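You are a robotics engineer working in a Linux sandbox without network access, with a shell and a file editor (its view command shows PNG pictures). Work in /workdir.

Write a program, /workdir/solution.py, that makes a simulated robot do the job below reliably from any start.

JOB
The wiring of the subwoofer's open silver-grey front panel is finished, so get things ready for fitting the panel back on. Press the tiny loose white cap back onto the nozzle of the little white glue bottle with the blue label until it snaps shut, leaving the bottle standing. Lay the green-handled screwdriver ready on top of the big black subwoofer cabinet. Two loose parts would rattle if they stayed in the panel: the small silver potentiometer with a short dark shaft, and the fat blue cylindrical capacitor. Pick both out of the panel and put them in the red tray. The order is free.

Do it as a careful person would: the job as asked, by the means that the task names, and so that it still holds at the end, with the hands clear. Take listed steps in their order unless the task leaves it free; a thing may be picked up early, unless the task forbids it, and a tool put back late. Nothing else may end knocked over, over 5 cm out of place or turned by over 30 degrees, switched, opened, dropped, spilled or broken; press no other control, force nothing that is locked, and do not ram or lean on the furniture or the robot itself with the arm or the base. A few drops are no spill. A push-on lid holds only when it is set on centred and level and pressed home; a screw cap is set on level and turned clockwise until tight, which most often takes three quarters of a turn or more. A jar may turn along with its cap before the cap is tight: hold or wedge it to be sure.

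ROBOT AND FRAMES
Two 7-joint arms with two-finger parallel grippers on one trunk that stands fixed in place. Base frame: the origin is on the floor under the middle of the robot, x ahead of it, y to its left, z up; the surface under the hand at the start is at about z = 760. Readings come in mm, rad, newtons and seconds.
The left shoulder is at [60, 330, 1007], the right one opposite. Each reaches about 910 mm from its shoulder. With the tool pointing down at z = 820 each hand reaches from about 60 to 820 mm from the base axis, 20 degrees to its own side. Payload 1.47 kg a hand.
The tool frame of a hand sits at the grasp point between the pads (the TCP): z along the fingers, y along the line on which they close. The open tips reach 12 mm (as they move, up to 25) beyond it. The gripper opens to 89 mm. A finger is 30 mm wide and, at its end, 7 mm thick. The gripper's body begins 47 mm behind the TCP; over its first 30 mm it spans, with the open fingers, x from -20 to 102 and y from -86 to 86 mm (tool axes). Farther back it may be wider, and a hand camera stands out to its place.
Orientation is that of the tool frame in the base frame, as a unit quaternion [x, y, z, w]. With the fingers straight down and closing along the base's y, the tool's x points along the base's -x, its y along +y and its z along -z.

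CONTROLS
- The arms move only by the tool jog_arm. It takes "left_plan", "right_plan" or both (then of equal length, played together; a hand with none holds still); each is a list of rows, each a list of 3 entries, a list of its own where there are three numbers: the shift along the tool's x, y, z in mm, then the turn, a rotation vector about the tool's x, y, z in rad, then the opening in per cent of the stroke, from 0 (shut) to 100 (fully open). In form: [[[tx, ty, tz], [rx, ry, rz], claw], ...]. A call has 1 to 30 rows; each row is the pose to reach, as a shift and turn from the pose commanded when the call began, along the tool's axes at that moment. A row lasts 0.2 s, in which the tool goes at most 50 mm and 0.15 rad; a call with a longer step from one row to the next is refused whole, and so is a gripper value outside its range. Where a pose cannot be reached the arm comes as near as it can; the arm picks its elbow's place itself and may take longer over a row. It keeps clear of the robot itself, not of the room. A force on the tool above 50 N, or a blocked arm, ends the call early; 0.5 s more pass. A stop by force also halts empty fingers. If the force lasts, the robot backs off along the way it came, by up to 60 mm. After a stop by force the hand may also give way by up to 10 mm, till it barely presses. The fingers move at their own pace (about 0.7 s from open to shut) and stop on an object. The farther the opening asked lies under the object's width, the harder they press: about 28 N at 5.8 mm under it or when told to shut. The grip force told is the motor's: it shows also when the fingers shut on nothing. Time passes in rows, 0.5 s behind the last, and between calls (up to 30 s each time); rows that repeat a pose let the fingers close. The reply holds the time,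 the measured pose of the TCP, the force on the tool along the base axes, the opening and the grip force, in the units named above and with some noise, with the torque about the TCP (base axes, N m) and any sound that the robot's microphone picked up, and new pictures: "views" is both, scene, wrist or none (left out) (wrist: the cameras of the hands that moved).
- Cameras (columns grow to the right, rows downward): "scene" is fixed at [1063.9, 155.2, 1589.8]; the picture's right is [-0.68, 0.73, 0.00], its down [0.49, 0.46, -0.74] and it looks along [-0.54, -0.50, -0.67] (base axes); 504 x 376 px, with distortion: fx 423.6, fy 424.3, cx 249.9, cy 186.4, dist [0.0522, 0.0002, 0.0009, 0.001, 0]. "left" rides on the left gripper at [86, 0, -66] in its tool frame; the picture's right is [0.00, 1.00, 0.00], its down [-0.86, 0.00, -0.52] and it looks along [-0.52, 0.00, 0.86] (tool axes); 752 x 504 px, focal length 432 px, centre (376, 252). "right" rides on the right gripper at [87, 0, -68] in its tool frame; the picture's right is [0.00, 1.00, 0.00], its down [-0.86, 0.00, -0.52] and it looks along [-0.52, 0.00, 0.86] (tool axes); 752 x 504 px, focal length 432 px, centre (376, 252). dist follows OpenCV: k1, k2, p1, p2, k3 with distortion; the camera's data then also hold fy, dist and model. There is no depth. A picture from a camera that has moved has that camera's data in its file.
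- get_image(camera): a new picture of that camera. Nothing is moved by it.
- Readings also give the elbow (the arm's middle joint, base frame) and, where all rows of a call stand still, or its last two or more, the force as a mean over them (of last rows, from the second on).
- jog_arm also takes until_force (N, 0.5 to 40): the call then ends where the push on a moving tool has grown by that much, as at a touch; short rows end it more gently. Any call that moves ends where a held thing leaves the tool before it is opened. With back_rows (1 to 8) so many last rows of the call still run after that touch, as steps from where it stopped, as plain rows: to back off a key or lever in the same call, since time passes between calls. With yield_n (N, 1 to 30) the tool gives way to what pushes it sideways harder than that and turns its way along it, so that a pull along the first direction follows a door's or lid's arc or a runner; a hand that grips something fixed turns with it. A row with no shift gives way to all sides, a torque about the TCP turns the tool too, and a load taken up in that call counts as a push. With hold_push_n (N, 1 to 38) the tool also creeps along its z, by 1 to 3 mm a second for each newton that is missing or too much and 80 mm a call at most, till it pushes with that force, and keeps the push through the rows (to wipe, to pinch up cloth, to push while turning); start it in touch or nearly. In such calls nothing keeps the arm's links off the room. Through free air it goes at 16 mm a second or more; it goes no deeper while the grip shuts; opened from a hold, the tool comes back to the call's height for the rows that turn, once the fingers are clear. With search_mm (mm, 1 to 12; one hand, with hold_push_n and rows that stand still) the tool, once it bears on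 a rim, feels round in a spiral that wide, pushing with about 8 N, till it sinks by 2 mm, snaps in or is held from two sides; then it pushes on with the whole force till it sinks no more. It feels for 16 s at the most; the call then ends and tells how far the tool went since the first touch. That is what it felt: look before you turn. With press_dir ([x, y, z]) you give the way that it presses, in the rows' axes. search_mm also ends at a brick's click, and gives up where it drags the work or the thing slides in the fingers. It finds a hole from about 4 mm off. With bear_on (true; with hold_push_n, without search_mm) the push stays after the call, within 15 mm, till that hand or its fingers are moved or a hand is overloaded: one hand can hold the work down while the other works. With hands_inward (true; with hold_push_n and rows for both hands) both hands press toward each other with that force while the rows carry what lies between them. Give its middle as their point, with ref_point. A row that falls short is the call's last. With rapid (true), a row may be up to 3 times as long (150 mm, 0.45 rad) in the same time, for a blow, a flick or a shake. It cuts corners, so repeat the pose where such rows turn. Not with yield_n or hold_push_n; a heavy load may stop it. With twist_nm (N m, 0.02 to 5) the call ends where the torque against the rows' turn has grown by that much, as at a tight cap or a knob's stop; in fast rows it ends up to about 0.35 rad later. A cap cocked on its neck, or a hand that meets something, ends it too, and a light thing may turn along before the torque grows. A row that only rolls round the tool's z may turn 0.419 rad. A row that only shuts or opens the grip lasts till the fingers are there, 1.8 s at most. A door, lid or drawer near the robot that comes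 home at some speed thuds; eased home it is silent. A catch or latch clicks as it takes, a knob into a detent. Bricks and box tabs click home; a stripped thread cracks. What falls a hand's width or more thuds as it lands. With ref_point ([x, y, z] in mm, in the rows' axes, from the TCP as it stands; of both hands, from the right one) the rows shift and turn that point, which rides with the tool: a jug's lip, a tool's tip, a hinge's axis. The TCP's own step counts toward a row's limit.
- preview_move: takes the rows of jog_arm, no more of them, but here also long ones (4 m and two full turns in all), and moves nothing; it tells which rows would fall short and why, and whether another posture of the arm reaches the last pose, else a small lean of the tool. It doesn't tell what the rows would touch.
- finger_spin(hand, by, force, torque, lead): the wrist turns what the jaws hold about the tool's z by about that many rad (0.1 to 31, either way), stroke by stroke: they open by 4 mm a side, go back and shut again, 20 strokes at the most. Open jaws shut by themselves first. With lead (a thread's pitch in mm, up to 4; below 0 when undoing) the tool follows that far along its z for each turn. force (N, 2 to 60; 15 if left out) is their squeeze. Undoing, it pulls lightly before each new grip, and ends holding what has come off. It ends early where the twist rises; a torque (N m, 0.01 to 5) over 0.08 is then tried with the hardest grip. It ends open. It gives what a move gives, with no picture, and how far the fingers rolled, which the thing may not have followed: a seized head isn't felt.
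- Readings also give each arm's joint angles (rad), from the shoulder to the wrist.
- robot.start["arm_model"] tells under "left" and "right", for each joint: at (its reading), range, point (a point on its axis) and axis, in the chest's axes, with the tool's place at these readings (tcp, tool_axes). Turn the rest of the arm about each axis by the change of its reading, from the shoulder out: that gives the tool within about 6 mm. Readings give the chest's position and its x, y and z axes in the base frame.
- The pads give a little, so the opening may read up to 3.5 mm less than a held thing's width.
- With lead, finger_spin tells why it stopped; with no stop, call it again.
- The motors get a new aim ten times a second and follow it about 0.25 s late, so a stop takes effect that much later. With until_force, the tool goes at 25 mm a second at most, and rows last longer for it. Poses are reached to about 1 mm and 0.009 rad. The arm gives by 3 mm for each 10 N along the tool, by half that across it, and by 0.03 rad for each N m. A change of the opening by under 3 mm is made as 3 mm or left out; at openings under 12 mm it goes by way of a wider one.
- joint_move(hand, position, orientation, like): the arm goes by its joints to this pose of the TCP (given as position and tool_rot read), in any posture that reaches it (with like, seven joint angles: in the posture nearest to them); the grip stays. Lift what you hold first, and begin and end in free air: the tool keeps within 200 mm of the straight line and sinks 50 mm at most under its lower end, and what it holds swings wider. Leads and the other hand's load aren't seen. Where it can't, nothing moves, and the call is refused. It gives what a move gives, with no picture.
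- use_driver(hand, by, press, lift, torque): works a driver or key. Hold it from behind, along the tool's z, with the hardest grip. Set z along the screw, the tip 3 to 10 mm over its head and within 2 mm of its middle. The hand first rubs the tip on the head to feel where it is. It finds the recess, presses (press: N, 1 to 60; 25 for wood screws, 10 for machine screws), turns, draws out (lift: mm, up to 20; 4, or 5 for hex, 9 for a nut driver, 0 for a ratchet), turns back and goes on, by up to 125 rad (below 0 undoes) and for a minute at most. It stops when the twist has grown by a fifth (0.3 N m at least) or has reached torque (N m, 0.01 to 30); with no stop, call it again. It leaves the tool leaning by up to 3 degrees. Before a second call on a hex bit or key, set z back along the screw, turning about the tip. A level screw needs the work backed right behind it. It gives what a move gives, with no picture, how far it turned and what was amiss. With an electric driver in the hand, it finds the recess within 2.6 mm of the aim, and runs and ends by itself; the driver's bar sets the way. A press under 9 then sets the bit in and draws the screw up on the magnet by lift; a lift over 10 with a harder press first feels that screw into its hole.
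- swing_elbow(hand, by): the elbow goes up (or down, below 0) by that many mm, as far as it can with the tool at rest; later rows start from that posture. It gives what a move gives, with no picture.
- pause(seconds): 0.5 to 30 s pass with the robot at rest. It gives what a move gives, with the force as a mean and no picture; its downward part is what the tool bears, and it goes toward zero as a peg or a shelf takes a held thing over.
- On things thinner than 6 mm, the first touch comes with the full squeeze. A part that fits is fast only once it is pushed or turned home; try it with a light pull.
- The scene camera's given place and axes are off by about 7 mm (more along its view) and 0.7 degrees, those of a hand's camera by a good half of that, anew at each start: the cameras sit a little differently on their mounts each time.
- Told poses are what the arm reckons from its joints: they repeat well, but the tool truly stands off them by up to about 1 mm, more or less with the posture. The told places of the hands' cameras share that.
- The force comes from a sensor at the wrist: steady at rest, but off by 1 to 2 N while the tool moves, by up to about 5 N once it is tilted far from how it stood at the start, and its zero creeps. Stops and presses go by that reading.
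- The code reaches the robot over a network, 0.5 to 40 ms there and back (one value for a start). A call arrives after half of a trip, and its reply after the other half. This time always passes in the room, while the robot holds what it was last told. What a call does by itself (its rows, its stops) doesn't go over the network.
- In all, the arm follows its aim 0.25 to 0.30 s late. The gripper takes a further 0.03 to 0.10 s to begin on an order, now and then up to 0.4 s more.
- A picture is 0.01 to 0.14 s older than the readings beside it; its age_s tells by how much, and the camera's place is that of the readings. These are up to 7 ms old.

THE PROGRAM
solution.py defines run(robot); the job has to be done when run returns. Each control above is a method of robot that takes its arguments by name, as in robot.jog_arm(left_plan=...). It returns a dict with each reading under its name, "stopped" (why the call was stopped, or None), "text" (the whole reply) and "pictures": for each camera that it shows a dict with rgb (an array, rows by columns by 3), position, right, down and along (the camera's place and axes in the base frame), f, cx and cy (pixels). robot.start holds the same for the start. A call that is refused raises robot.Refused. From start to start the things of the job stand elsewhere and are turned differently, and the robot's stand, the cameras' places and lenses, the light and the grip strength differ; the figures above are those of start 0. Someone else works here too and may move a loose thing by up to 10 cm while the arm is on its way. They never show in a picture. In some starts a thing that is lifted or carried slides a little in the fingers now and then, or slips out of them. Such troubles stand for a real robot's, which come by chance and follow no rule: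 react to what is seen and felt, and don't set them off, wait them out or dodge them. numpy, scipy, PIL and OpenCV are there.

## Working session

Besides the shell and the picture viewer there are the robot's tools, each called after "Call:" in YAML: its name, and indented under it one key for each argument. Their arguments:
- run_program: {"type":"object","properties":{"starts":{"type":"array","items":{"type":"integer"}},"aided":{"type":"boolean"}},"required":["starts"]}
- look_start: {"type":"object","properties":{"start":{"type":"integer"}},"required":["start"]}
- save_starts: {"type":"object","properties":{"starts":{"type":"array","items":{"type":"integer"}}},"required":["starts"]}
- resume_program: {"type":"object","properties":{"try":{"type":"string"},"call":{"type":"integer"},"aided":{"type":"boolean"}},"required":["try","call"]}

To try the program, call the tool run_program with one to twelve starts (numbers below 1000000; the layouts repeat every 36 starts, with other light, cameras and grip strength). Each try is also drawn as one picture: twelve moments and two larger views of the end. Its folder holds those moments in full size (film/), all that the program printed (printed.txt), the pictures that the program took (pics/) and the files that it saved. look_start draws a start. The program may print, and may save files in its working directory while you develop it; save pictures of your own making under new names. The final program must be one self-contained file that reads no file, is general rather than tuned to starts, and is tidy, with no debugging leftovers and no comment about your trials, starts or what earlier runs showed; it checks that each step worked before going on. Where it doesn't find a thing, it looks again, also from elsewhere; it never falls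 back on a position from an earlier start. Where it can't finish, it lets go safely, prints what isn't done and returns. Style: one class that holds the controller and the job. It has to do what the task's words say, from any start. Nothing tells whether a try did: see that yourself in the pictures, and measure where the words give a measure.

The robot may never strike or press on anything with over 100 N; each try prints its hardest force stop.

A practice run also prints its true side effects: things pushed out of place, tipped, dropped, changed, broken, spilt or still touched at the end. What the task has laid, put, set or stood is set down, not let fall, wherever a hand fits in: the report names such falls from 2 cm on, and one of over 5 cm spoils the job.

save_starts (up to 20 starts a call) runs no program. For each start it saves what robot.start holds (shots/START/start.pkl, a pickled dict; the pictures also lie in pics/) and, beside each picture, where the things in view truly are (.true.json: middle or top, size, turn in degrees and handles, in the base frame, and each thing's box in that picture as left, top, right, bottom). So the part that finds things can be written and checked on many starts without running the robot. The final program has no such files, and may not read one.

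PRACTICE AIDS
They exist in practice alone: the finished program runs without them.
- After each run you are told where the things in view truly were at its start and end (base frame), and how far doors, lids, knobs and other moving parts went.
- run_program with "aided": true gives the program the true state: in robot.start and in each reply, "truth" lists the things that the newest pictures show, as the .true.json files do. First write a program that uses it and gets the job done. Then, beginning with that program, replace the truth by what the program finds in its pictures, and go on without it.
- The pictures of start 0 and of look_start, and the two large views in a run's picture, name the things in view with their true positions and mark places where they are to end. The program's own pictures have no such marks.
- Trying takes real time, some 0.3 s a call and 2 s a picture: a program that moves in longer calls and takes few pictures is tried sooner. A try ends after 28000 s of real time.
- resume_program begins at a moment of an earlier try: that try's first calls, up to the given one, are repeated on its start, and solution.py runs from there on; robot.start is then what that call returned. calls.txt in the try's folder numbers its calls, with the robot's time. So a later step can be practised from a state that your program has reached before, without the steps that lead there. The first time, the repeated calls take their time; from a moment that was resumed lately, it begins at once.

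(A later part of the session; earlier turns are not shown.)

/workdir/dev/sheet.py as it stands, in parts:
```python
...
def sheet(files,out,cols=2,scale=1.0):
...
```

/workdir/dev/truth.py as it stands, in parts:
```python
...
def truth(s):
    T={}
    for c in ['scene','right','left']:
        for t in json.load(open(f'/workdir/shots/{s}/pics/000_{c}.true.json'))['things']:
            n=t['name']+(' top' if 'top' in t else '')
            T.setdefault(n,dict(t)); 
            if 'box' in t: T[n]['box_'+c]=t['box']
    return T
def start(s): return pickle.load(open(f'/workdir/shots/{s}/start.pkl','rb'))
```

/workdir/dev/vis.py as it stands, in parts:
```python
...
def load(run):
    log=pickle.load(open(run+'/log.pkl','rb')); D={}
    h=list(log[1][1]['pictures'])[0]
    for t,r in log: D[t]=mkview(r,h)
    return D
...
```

```bash
cd /workdir; ls; ls dev runs; cat dev/xlib.py dev/kin.py dev/vis.py dev/fing.py
```

```text
dev
pics
runs
shots
solution.py
start0
dev:
cal.pkl
e1.py
e2.py
e3.py
e4.py
fing.py
kin.py
s0.png
s1.png
s2.png
sheet.py
short.sh
t.py
truth.py
v.png
v1.png
vis.py
xlib.py

runs:
003_start0
004_start0
005_start0
005_start17
006_start12
006_start17
006_start20
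006_start22
006_start33
006_start4
006_start5
006_start7
import numpy as np, cv2, pickle, time
from scipy.spatial.transform import Rotation as Rot
def frame(yaw,tilt):
    y,t=np.radians(yaw),np.radians(tilt)
    z=np.array([np.sin(t)*np.cos(y),np.sin(t)*np.sin(y),-np.cos(t)])
    x=np.array([np.cos(t)*np.cos(y),np.cos(t)*np.sin(y),np.sin(t)])
    return np.column_stack([x,np.cross(z,x),z])
class X:
    def __init__(s,robot):
        s.r=robot; s.st=robot.start; s.claw={h:min(100,s.st[h+'_width']/0.888) for h in('left','right')}; s.log=[]
    def pose(s,h): return np.array(s.st[h+'_position']),Rot.from_quat(s.st[h+'_tool_rot']).as_matrix()
    def note(s,r,tag='',h=None):
        s.st={**s.st,**r}
        if h: print(tag,'t',r.get('time'),r.get('stopped'),r.get(h+'_position'),r.get(h+'_wrist_force'),r.get(h+'_width'),r.get(h+'_gripper_force'),extra(r))
        if r.get('pictures'): s.log.append((tag,r))
        return r
    def go(s,h,p,R=None,claw=None,step=40,views=None,tag='',hold=0,**k):
        p0,R0=s.pose(h)
        if R is None:R=R0
        if claw is not None:s.claw[h]=claw
        d=R0.T@(np.array(p,float)-p0); w=Rot.from_matrix(R0.T@R).as_rotvec()
        n=int(max(1,np.ceil(np.linalg.norm(d)/step),np.ceil(np.linalg.norm(w)/0.13)))
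        rows=[[list(d*i/n),list(w*i/n),s.claw[h]] for i in range(1,n+1)]
        rows+=[rows[-1]]*hold
        if views:k['views']=views
        return s.note(s.r.jog_arm(**{h+'_plan':rows},**k),tag,h)
    def aim(s,h,target,dist,yaw,tilt,tag='',**k):
        R=frame(yaw,tilt); al=R@np.array([-.518,0,.855])
        p=np.array(target)-al*dist-R@np.array([87,0,-67.])
        return s.go(h,p,R,views='wrist',tag=tag,hold=2,**k)
    def save(s): pickle.dump(s.log,open('log.pkl','wb'))
def extra(r):
    return {k:v for k,v in r.items() if not k.startswith(('left_','right_','chest','right joints','left joints')) and k not in('text','time','truth','pictures','stopped')}
def tr(r,*names):
    for t in r.get('truth',[]):
        if any(n in t['name'] for n in names) and 'size' in t: print('     T',t['name'],t.get('centre'),t.get('yaw'),t.get('tilt'),t.get('foot_top_z'))
def fk(m,q):
    """batched: q (n,7) -> tcp (n,3), R (n,3,3), points (n,7,3), axes (n,7,3) chest frame"""
    q=np.atleast_2d(q); n=len(q)
    R=np.tile(np.eye(3),(n,1,1)); t=np.zeros((n,3)); P=[];A=[]
    for j in range(7):
        a=np.array(m['axis'][j]); a=a/np.linalg.norm(a); p=np.array(m['point'][j])
        P.append(R@p+t); A.append(R@a)
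        r=Rot.from_rotvec(np.outer(q[:,j]-m['at'][j],a)).as_matrix()
        R=R@r; t=P[-1]-R@p
    return R@np.array(m['tcp'])+t,R@np.array(m['tool_axes']).T,np.stack(P,1),np.stack(A,1)
def ik(m,p,Rt,q0=None,it=40):
    p=np.atleast_2d(p); Rt=Rt.reshape(-1,3,3); n=len(p)
    lo,hi=np.array(m['range']).T; sg=m['axis'][0][2]
    if q0 is None:
        d=p-m['point'][0]; az=np.arctan2(d[:,1],d[:,0])
        yaw=np.arctan2(Rt[:,0,1],-Rt[:,1,1])
        q=np.tile([0,.2,0,1.7,0,1.,0],(n,1)); q[:,0]=sg*az; q[:,6]=sg*((az-yaw+np.pi)%(2*np.pi)-np.pi)
    else: q=np.array(np.broadcast_to(q0,(n,7)))
    for i in range(it):
        t,R,P,A=fk(m,q)
        e=np.hstack([(p-t)/300,Rot.from_matrix(Rt@R.transpose(0,2,1)).as_rotvec()])
        J=np.concatenate([np.cross(A,t[:,None]-P)/300,A],2).transpose(0,2,1)
        pull=np.zeros_like(q)
        if i<it-10: pull[:,2]=-.3*q[:,2]; pull[:,4]=-.1*q[:,4]
        dq=pull+(J.transpose(0,2,1)@np.linalg.solve(J@J.transpose(0,2,1)+2e-3*np.eye(6),e[...,None]-J@pull[...,None]))[...,0]
        dq/=np.maximum(1,np.abs(dq).max(1,keepdims=True)/.3)
        q=np.clip(q+dq,lo+.1,hi-.1); q[:,3]=np.maximum(q[:,3],.62)
    return q,np.linalg.norm(e,axis=1)*300
import numpy as np, cv2, pickle, time, glob
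from types import SimpleNamespace as Record
from scipy.spatial.transform import Rotation as Rot
from scipy.optimize import least_squares, minimize
from scipy import ndimage
TABLE=760.
PITCH=np.radians(31.14)
CAM_AXES=np.array([[0,-np.cos(PITCH),-np.sin(PITCH)],[1,0,0],[0,-np.sin(PITCH),np.cos(PITCH)]])
CAM_AT=np.array([86.5,0,-67.9])
def tip(w): return 12+np.sqrt(55**2-(w/2-9)**2)-42.04
def mkview(r,h):
    p=r['pictures'][h]; A=Rot.from_matrix(np.column_stack([p['right'],p['down'],p['along']])).as_matrix()
    v=Record(rgb=p['rgb'],K=np.array([[p['f'],0,p['cx']-.5],[0,p.get('fy',p['f']),p['cy']-.5],[0,0,1]]),hand=h,A0=A,truth=r.get('truth'))
    if h=='scene':
        v.rgb=cv2.undistort(v.rgb,v.K,np.array(p['dist'])); v.P0=np.array(p['position'])
    else:
        v.R=A@CAM_AXES.T; v.tcp=np.array(r[h+'_position']); v.P0=v.tcp+v.R@CAM_AT; v.w=r[h+'_width']; v.told=np.array(p['position'])
    v.A,v.P=v.A0,v.P0
    v.free=np.ones(v.rgb.shape[:2],np.uint8)
    if h!='scene':
        t=tip(v.w); hw=v.w/2
        for s in(-1,1):
            pts=[(x,s*(hw+y),t+z) for x in(-15,15) for y,z in((-4,6),(12,6),(20,-10),(26,-45),(60,-66),(-4,-70))]
            cv2.fillConvexPoly(v.free,cv2.convexHull(project(v,v.tcp+np.array(pts)@v.R.T).astype(np.int32)),0)
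    return v
def project(v,X):
    c=(X-v.P)@v.A@v.K.T; return c[...,:2]/np.maximum(c[...,2:],1e-3)
def ray(v,u):
    u=np.asarray(u,float); return np.concatenate([u,np.ones_like(u[...,:1])],-1)@(v.A@np.linalg.inv(v.K)).T
def at_height(v,u,z):
    d=ray(v,u); return v.P+d*((z-v.P[2])/d[...,2])[...,None]
def correct(v,x):
    v.A=v.A0@Rot.from_rotvec(x[3:6]/1000).as_matrix(); v.P=v.P0+v.A0@x[:3]
def calibrate(V,table=True):
    sift=cv2.SIFT_create(2000,contrastThreshold=.02,enable_precise_upscale=True)
    for v in V:
        if not hasattr(v,'kp'): v.kp,v.des=sift.detectAndCompute(cv2.cvtColor(v.rgb,cv2.COLOR_RGB2GRAY),v.free)
    I=[];J=[];U=[];W=[]
    for i in range(len(V)):
        for j in range(i):
            for a,b in cv2.BFMatcher().knnMatch(V[i].des,V[j].des,k=2):
                if a.distance<.7*b.distance: I.append(i);J.append(j);U.append(V[i].kp[a.queryIdx].pt);W.append(V[j].kp[a.trainIdx].pt)
    I,J,U,W=map(np.array,(I,J,U,W)); R0=np.array([v.A0 for v in V]); P0=np.array([v.P0 for v in V]); Ki=np.linalg.inv(V[0].K)
    U=np.c_[U,np.ones(len(U))]@Ki.T; W=np.c_[W,np.ones(len(U))]@Ki.T
    def tri(x,k):
        e=x[6:].reshape(-1,6)
        R=Rot.from_rotvec(e[:,3:]/1000).as_matrix()@R0@Rot.from_rotvec(x[3:6]/1000).as_matrix(); P=P0+R0@x[:3]+e[:,:3]
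        a=np.einsum('nij,nj->ni',R[I[k]],U[k]); b=np.einsum('nij,nj->ni',R[J[k]],W[k]); d=P[J[k]]-P[I[k]]; n=np.cross(a,b); nn=(n*n).sum(1)+1e-12
        s=(np.cross(d,b)*n).sum(1)/nn; t=(np.cross(d,a)*n).sum(1)/nn
        return (d*n).sum(1)/np.sqrt(nn)/np.hypot(s,t)*431.8,P[I[k]]+a*s[:,None]
    sig=np.array([4]*3+[7]*3+([.3]*3+[.7]*3)*len(V)); x=0*sig
    for gate,soft in((15,2),(1.,.3)):
        e,X=tri(x,slice(None)); k=(abs(e)<gate)&(X[:,2]>730)&(X[:,2]<860)
        def res(x):
            e=tri(x,k)[0]; return np.r_[np.sign(e)*soft*np.sqrt(np.log1p((e/soft)**2)),.25*x/sig]
        x=least_squares(res,x,max_nfev=25).x
    e,X=tri(x,k); z=X[:,2]; z0=760
    for w in (6,3,2): z0=np.median(z[abs(z-z0)<w])
    return x[:6],k.sum(),np.median(abs(e)),z0
def load(run):
    log=pickle.load(open(run+'/log.pkl','rb')); D={}
    h=list(log[1][1]['pictures'])[0]
    for t,r in log: D[t]=mkview(r,h)
    return D
def relief(V,zs):
    ref=V[0]; size=ref.rgb.shape[1::-1]
    def detail(v):
        g=np.log(cv2.GaussianBlur(v.rgb.astype(np.float32),(0,0),.8)+25); d=g-.9*cv2.GaussianBlur(g,(0,0),4)
        return np.dstack([d,1-v.free.astype(np.float32)])
    def plane(v,z): return v.K@v.A.T@np.column_stack([[1,0,0],[0,1,0],np.array([0,0,z])-v.P])
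    D=[detail(v) for v in V]; C=np.empty((len(zs),)+size[::-1],np.float32)
    for i,z in enumerate(zs):
        c=0
        for v,d in zip(V[1:],D[1:]):
            w=cv2.warpPerspective(d,plane(ref,z)@np.linalg.inv(plane(v,z)),size,borderValue=(0,0,0,1))
            c=c+np.minimum(cv2.transform(cv2.absdiff(w,D[0]),np.ones((1,4))),.6)
        C[i]=cv2.GaussianBlur(c,(0,0),1.6)
    k=C.argmin(0); kk=np.clip(k,1,len(zs)-2); a,b,c=(np.take_along_axis(C,kk[None]+o,0)[0] for o in(-1,0,1))
    z=zs[kk]+(zs[1]-zs[0])*np.clip((a-c)/(2*(a+c-2*b)+1e-6),-1,1)
    rival=np.full_like(b,9)
    for i in range(len(zs)): np.minimum(rival,np.where(abs(k-i)>4,C[i],9),out=rival)
    ok=(k==kk)&(ref.free>0)&(rival>1.35*b+.01)&(b<.35)
    ok&=cv2.boxFilter((ok&(abs(z-cv2.medianBlur(z.astype(np.float32),5))<3)).astype(np.float32),-1,(5,5))>.5
    return np.where(ok,z,np.nan)
from vis import *
def sample(im,u): return ndimage.map_coordinates(im,[u[...,1],u[...,0]],order=1,mode='nearest')
def outline(w,g):
    a,b,c,d=g; h=w/2; t=tip(w); P=[];N=[]
    for s in(-1,1):
        for p0,p1,n,k in(((-10,h,t-a),(10,h,t-a),(0,-1,0),14),((-b,h,t-6),(-b,h,t-20),(0,-1,0),12),((16-c,h+2.8,t-c),(16-c,h+5.7,t-c),(1,0,1),8),((16,h+d,t-5),(16,h+d,t-13),(0,1,0),8)):
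            P.append(np.linspace(p0,p1,k)*[1,s,1]); N.append(np.tile(np.subtract(p1,p0)*[1,s,1],(k,1))*s*(1 if p0[0]==16 or n[0] else 1 if p0[0]==-10 else -1))
    return np.vstack(P),np.vstack(N)
K=np.array([[431.8,0,375.5],[0,431.8,251.5],[0,0,1]])
def proj(X,x):
    c=((X-CAM_AT)@CAM_AXES-x[:3])@Rot.from_rotvec(x[3:]/1000).as_matrix()@K.T; return c[...,:2]/c[...,2:]
def fit(gray,w,g):
    X,T=outline(w,g); x=np.zeros(6)
    t=proj(X+T*.01,x)-proj(X,x); n=np.c_[t[:,1],-t[:,0]]/np.linalg.norm(t,axis=1)[:,None]
    lg=np.log(np.minimum(gray,110)+10); b=cv2.GaussianBlur(lg,(0,0),1.5)
    G=np.stack(np.meshgrid(*[np.arange(-11,11.1,1)]*3),-1).reshape(-1,3)
    u=proj(X[None]-(G@CAM_AXES.T)[:,None],x); sc=np.minimum(sample(b,u+3*n)-sample(b,u-3*n),.4).mean(1)
    x[:3]=G[sc.argmax()]; sm=cv2.GaussianBlur(gray,(0,0),.8)
    for reach in(5,2):
        o=np.arange(-reach,reach+.01,.1); u=proj(X,x); uu=u[:,None]+o[:,None]*n[:,None]
        gr=ndimage.gaussian_filter1d(sample(sm,uu+n[:,None])-sample(sm,uu-n[:,None]),3,axis=1); tgt=u+o[gr.argmax(1)][:,None]*n; wt=np.clip(gr.max(1)/30,0,1)
        f=lambda x:np.r_[wt*((proj(X,x)-tgt)*n).sum(1),.3*x/[3,3,3,4,4,4]]
        r=least_squares(f,x,loss='soft_l1',f_scale=.3); x=r.x
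    return x,tgt,n,wt,np.median(abs(r.fun[:-6])),sc.max()
```

```bash
cd /workdir; cat dev/truth.py dev/sheet.py; cat dev/e3.py dev/e4.py
```

```text
import json,pickle,numpy as np
def truth(s):
    T={}
    for c in ['scene','right','left']:
        for t in json.load(open(f'/workdir/shots/{s}/pics/000_{c}.true.json'))['things']:
            n=t['name']+(' top' if 'top' in t else '')
            T.setdefault(n,dict(t)); 
            if 'box' in t: T[n]['box_'+c]=t['box']
    return T
def start(s): return pickle.load(open(f'/workdir/shots/{s}/start.pkl','rb'))
import sys,cv2,numpy as np,glob,os
def sheet(files,out,cols=2,scale=1.0):
    ims=[]
    for f in files:
        im=cv2.imread(f) if isinstance(f,str) else f
        if isinstance(f,str):
            im=cv2.resize(im,(int(752*scale),int(504*scale)),interpolation=cv2.INTER_AREA if scale<=1 else cv2.INTER_CUBIC); cv2.putText(im,os.path.basename(f)[:-4],(5,18),0,.55,(0,255,255),1)
        ims.append(im)
    while len(ims)%cols: ims.append(ims[0]*0)
    cv2.imwrite(out,np.vstack([np.hstack(ims[i:i+cols]) for i in range(0,len(ims),cols)]))
if __name__=='__main__':
    run=glob.glob('/workdir/runs/%03d_*'%int(sys.argv[1]))[0]; cols=int(sys.argv[2]); sc=float(sys.argv[3])
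    fs=[f for n in sys.argv[4:] for f in sorted(glob.glob(run+'/pics/%03d_*.png'%int(n)))] or sorted(glob.glob(run+'/pics/*.png'))
    sheet(fs,'/workdir/dev/v.png',cols,sc)
def run(robot):
    x=X(robot)
    T={t['name']:t for t in robot.start['truth']}
    sd=T['green screwdriver']; a=np.radians(sd['yaw']); u=np.array([np.cos(a),np.sin(a),0]); v=np.array([-u[1],u[0],0])
    cap=sd['centre']-25*u-40*v; cap[2]=766.7
    noz=np.array(T['instant glue bottle']['centre']); noz[2]=861
    h='left' if cap[1]>-200 else 'right'; m=robot.start['arm_model'][h]
    R,g=(frame(-25,36),np.array([-10,0,21.])) if h=='left' else (frame(-90,0),np.array([9,0,21.]))
    Z=np.array([0,0,1.])
    try:
        if h=='left': x.go('right',[300,-400,1200],tag='park')
        p=cap-R@g+300*Z; q,e=ik(m,p-[0,0,1007],R); print(q,e)
        r=x.note(robot.joint_move(hand=h,position=list(p),orientation=list(Rot.from_matrix(R).as_quat()),like=list(q[0])),'jm',h); print(r[h+'_joint angles'])
        x.note(robot.pause(seconds=.5),'p',h)
        def go(p,**k): 
            k.setdefault('hold',3); r=x.go(h,p-R@g,R,**k); pp,RR=x.pose(h); print('      err',(pp+RR@g-p).round(2)); return r
        r=go(cap+30*Z,tag='hover',claw=19,views='wrist'); tr(r,'glue','probe')
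        go(cap,tag='down',step=3,until_force=4,views='wrist')
        r=go(cap,tag='close',claw=0,views='wrist'); tr(r,'glue','probe')
        go(cap+130*Z,tag='lift')
        r=go(noz+25*Z,tag='above',views='wrist'); tr(r,'glue')
        if h=='right':
          for d in [(1.5,0),(-1.5,0),(0,1.5),(0,-1.5),(2.5,0),(-2.5,0),(0,2.5),(0,-2.5),(3.3,0),(-3.3,0),(0,3.3),(0,-3.3),(4.2,0),(-4.2,0)]:
            o=np.r_[d,0]; go(noz+o+10*Z,tag='near'); go(noz+o+10*Z,tag='near')
            r=go(noz+o-6*Z,tag='touch %s'%(d,),step=1,until_force=2,views='wrist'); tr(r,'glue')
            go(noz+o+10*Z,tag='near')
        go(noz+10*Z,tag='near'); go(noz+10*Z,tag='near',views='wrist')
        r=go(noz-6*Z,tag='touch',step=1,until_force=2,views='wrist'); tr(r,'glue')
        pp,RR=x.pose(h); c0=pp+RR@g; tot=np.zeros(3)
        for i in range(30):
            pp,RR=x.pose(h); e=c0-(pp+RR@g); print('     ',e.round(2),tot.round(1),Rot.from_matrix(RR@R.T).as_rotvec().round(3)); d=np.array([e[0],e[1],-2.]); tot+=d
            r=x.note(robot.jog_arm(**{h+'_plan':[[list(R.T@d),[0,0,0],0]]*3},views='wrist' if i%3==2 else 'none'),'press',h)
            if i%3==2: tr(r,'glue')
            if r[h+'_wrist_force'][2]>38: break
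        r=x.note(robot.jog_arm(**{h+'_plan':[[list(-R.T@tot*min(1,i/6)),[0,0,0],0] for i in range(1,9)]},views='wrist'),'ease',h); tr(r,'glue')
        r=x.go(h,x.pose(h)[0],R,tag='open',claw=30,views='wrist',hold=3); tr(r,'glue')
        r=go(noz+35*Z,tag='above',views='wrist'); tr(r,'glue')
    finally: x.save()
def run(robot):
    x=X(robot); x.log.append(('start',robot.start))
    T={t['name']:t for t in robot.start['truth']}
    sd=T['green screwdriver']; a=np.radians(sd['yaw']); u=np.array([np.cos(a),np.sin(a),0]); v=np.array([-u[1],u[0],0])
    cap=sd['centre']-25*u-40*v; handle=sd['centre']-42*u
    noz=np.array(T['instant glue bottle']['centre']); noz[2]=861
    C=np.array(T['blue capacitor']['centre']); pot=np.array(T['loose potentiometer']['centre']); tray=T['red scrap tray']; tray=np.array(tray.get('top',tray.get('centre'))); cab=T['subwoofer cabinet']['centre']+np.array([0,0,115.])
    h='left' if cap[1]>-200 else 'right'; m=robot.start['arm_model'][h]; o='left' if h=='right' else 'right'
    Z=np.array([0,0,1.])
    def jm(h,p,R):
        q,e=ik(robot.start['arm_model'][h],p-[0,0,1007],R)
        r=x.note(robot.joint_move(hand=h,position=list(p),orientation=list(Rot.from_matrix(R).as_quat()),like=list(q[0])),'jm',h); print(q.round(2),r[h+'_joint angles'])
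    def vp(t,dist,dyaw=0,tilts=(31,22,40,12,50,0,60,-10,70)):
        d=t-m['point'][0]; az=np.degrees(np.arctan2(d[1],d[0]))
        for tilt in tilts:
            R=frame(az+dyaw,tilt); p=t-R@np.array([-.518,0,.855])*dist-R@np.array([87,0,-67.])
            q,e=ik(m,p-[0,0,1007],R)
            if e[0]<.5 and .8<q[0,3]<2.6: break
        print('tilt',tilt); return p,R
    def triple(p,R,b,tag):
        x.go(h,p,R,tag=tag+'0',views='wrist',hold=2)
        out=np.cross(Z,R[:,1])
        x.go(h,p+b*(.7*R[:,1]-.7*out),R,tag=tag+'1',views='wrist',hold=2,step=25)
        x.go(h,p+b*(-.7*R[:,1]-.7*out),R,tag=tag+'2',views='wrist',hold=2,step=25)
    try:
        sg=1 if o=='left' else -1
        jm(o,np.array([300,sg*560,1200.]),frame(sg*45,0))
        mid=(C+handle)/2
        p,R=vp(mid,400); jm(h,p,R); triple(p,R,55,'s')
        x.go(h,*vp(mid,400,-70,(15,25,35,45,5)),tag='c0',views='wrist',hold=2)
        x.go(h,*vp(mid,400,70,(15,25,35,45,5)),tag='c1',views='wrist',hold=2)
        x.go(h,*vp(cab,330,0,(45,55,65)),tag='cab',views='wrist',hold=2)
        x.go(h,*vp(tray,400),tag='tray',views='wrist',hold=2)
        p,R=vp((C+pot)/2,230); x.go(h,np.r_[p[:2],1100],R,tag='hi'); triple(p,R,30,'p')
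        p,R=vp((cap+handle)/2,260); triple(p,R,30,'h')
        p,R=vp(noz,170); x.go(h,p,R,tag='n',views='wrist',hold=2)
    finally: x.save()
```

View /workdir/start0/pics/000_scene.png

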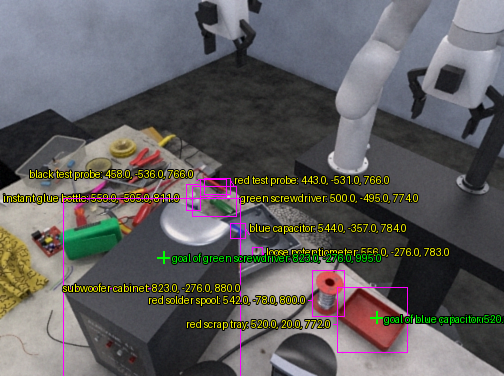

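```bash
cd /workdir/dev; cat > t.py <<'E'
from vis import *
from sheet import sheet
D=load('../runs/006_start12')
sheet([D[k].rgb[...,::-1].copy() for k in('s0','cab','p0','h0','n','tray')],'v.png',2)
print(D['s0'].truth)
E
python3 t.py
```

```text
[{'name': 'instant glue bottle', 'centre': [755.0, 102.0, 811.0], 'size': [36.0, 22.0, 101.0], 'yaw': 168.0, 'tilt': 0, 'foot_top_z': [760.0, 861.0]}, {'name': 'green screwdriver', 'centre': [739.0, 39.0, 774.0], 'size': [170.0, 24.0, 28.0], 'yaw': -45.0, 'tilt': 0, 'foot_top_z': [760.0, 788.0]}, {'name': 'subwoofer cabinet', 'centre': [812.0, 422.0, 880.0], 'size': [173.0, 240.0, 260.0], 'yaw': -32.0, 'tilt': 90, 'foot_top_z': [760.0, 1000.0]}, {'name': 'loose potentiometer', 'centre': [624.0, 234.0, 783.0], 'size': [16.0, 21.0, 24.0], 'yaw': -45.0, 'tilt': 5, 'foot_top_z': [770.0, 796.0]}, {'name': 'red scrap tray', 'top': [389.0, 417.0, 763.0], 'size': [104.0, 74.0], 'yaw': -45.0}, {'name': 'blue capacitor', 'centre': [672.0, 168.0, 784.0], 'size': [21.0, 21.0, 40.0], 'yaw': 45.0, 'tilt': 90, 'foot_top_z': [772.0, 797.0]}, {'name': 'lilac signal wire', 'centre': [702.0, 185.0, 796.0], 'corners': [[698.0, 208.0, 794.0], [698.0, 208.0, 794.0], [706.0, 164.0, 790.0], [706.0, 164.0, 790.0]], 'top_z': 799.0}, {'name': 'lilac signal wire', 'centre': [706.0, 187.0, 796.0], 'corners': [[702.0, 210.0, 794.0], [702.0, 210.0, 794.0], [710.0, 166.0, 790.0], [710.0, 166.0, 790.0]], 'top_z': 799.0}, {'name': 'lilac signal wire', 'centre': [710.0, 190.0, 797.0], 'corners': [[706.0, 212.0, 795.0], [706.0, 212.0, 795.0], [714.0, 168.0, 790.0], [714.0, 168.0, 790.0]], 'top_z': 800.0}, {'name': 'lilac wire', 'centre': [693.0, 222.0, 792.0], 'corners': [[722.0, 252.0, 797.0], [722.0, 252.0, 797.0], [669.0, 191.0, 774.0], [669.0, 191.0, 774.0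]], 'top_z': 802.0}, {'name': 'ribbon cable wire', 'centre': [698.0, 309.0, 833.0], 'corners': [[709.0, 344.0, 908.0], [709.0, 344.0, 908.0], [672.0, 268.0, 785.0], [676.0, 262.0, 786.0]], 'top_z': 908.0}, {'name': 'ribbon cable wire', 'centre': [695.0, 309.0, 832.0], 'corners': [[706.0, 346.0, 908.0], [706.0, 346.0, 908.0], [670.0, 266.0, 785.0], [674.0, 261.0, 786.0]], 'top_z': 908.0}, {'name': 'ribbon cable wire', 'centre': [690.0, 310.0, 831.0], 'corners': [[702.0, 349.0, 908.0], [702.0, 349.0, 908.0], [664.0, 270.0, 783.0], [669.0, 258.0, 786.0]], 'top_z': 908.0}, {'name': 'ribbon cable wire', 'centre': [693.0, 310.0, 831.0], 'corners': [[704.0, 347.0, 908.0], [704.0, 347.0, 908.0], [668.0, 265.0, 785.0], [671.0, 259.0, 786.0]], 'top_z': 908.0}, {'name': 'silver front panel', 'centre': [656.0, 208.0, 785.0], 'size': [173.0, 226.0, 35.0], 'yaw': -60.0, 'tilt': 175, 'foot_top_z': [758.0, 811.0]}, {'name': 'glue cap', 'centre': [693.0, 29.0, 766.0], 'size': [10.0, 10.0, 13.0], 'yaw': -45.0, 'tilt': 0, 'foot_top_z': [760.0, 773.0]}]
```

View /workdir/dev/v.png

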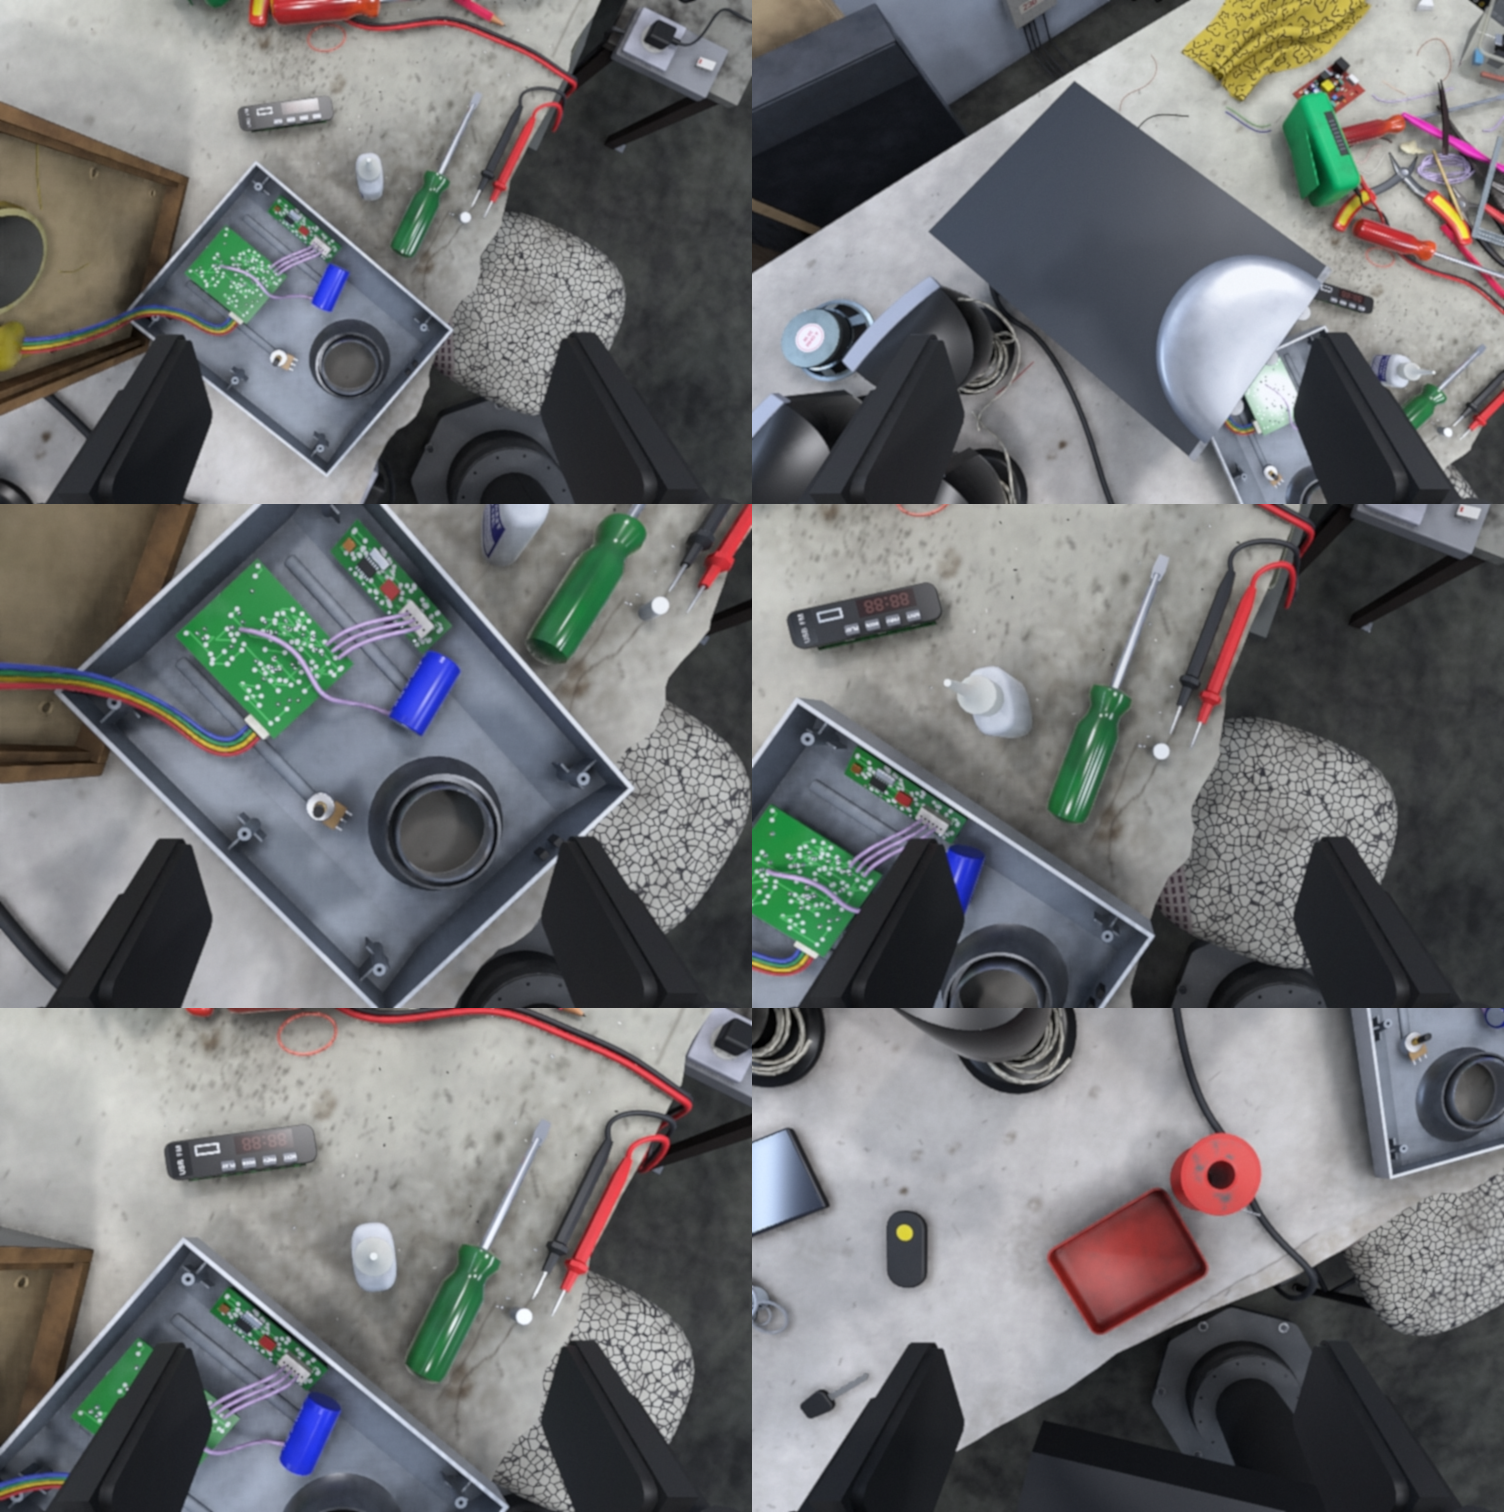

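```bash
cd /workdir; df -h . | tail -1; du -sh runs; ls runs/006_start12/pics | head -8; head -8 runs/006_start12/calls.txt | cut -c1-200; cat runs/006_start12/pics/002*.json | head -c 900; python3 -c "
import sys; sys.path.insert(0,'dev')
from truth import *
s=start(0); print(s['arm_model']['right']); print([k for k in s]); print({k:v for k,v in s['pictures']['right'].items() if k!='rgb'})
print(truth(0).keys())
"
```

```text
/dev/vda        252G  2.0G   80G   3% /
463M	runs
000_left.json
000_left.png
000_right.json
000_right.png
000_scene.json
000_scene.png
004_left.json
004_left.png
1 3.6 s joint_move
2 7.0 s joint_move
3 8.2 s jog_arm
4 9.8 s jog_arm
5 11.5 s jog_arm
6 14.5 s jog_arm
7 19.3 s jog_arm
8 22.1 s jog_arm
{'at': [-1.32156, -0.24819, 0.75136, 1.61007, 0.17104, 1.71234, 2.57995], 'range': [[-3.05433, 3.05433], [-2.02458, 2.05949], [-3.05433, 3.05433], [-0.05236, 3.15905], [-3.05433, 3.05433], [-1.65806, 3.10669], [-3.05433, 3.05433]], 'point': [[60.0, -330.0, 0.0], [60.0, -330.0, 0.0], [42.2, -260.2, 284.0], [86.1, -287.4, 293.4], [371.0, -451.1, 417.5], [371.0, -451.1, 417.5], [435.4, -491.5, 320.5]], 'axis': [[0.0, 0.0, 1.0], [0.9691, 0.2467, 0.0], [-0.0606, 0.2381, 0.9693], [0.5449, 0.8215, -0.1677], [0.838, -0.527, 0.1413], [0.5323, 0.8466, 0.0008], [0.0006, 0.0005, -1.0]], 'slides': [False, False, False, False, False, False, False], 'tcp': [435.5, -491.4, 170.7], 'tool_axes': [[-1.0, -0.0003, -0.0006], [-0.0003, 1.0, 0.0005], [0.0006, 0.0005, -1.0]]}
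['stopped', 'text', 'time', 'left_position', 'left_tool_rot', 'left_wrist_force', 'left_ft_torque', 'left_width', 'left_gripper_force', 'left_joint angles', 'left_elbow', 'right_position', 'right_tool_rot', 'right_wrist_force', 'right_ft_torque', 'right_width', 'right_gripper_force', 'right_joint angles', 'right_elbow', 'chest position', 'chest axes', 'pictures', 'arm_model']
{'position': array([ 348.5, -490.7, 1245.3]), 'right': array([3.0e-04, 1.0e+00, 1.8e-03]), 'down': array([ 0.8551, -0.0012,  0.5183]), 'along': array([ 0.5183,  0.0014, -0.8551]), 'f': 431.8, 'cx': 376.0, 'cy': 252.0, 'age_s': 0.032}
dict_keys(['instant glue bottle', 'green screwdriver', 'subwoofer cabinet', 'loose potentiometer', 'red scrap tray top', 'blue capacitor', 'glue cap', 'red test probe', 'black test probe', 'red solder spool', 'lilac signal wire', 'red scrap tray', 'lilac wire'])cat: 'runs/006_start12/pics/002*.json': No such file or directory
```

```bash
cd /workdir/dev; cat > t.py <<'E'
import pickle,cv2,numpy as np
from sheet import sheet
ims=[]
for run in('005_start0','005_start17'):
    L=pickle.load(open(f'../runs/{run}/log.pkl','rb'))
    seen=set()
    for i,(t,r) in enumerate(L):
        if t in('hover','close','above','near') and (t not in seen or i==len(L)-1):
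            seen.add(t); im=list(r['pictures'].values())[0]['rgb'][...,::-1][230:500,276:476]
            im=cv2.resize(im,None,fx=1.6,fy=1.6,interpolation=cv2.INTER_CUBIC); cv2.putText(im,t,(5,18),0,.55,(0,255,255),1); ims.append(im)
sheet(ims,'v.png',5)
E
python3 t.py
```

```text
(no output)
```

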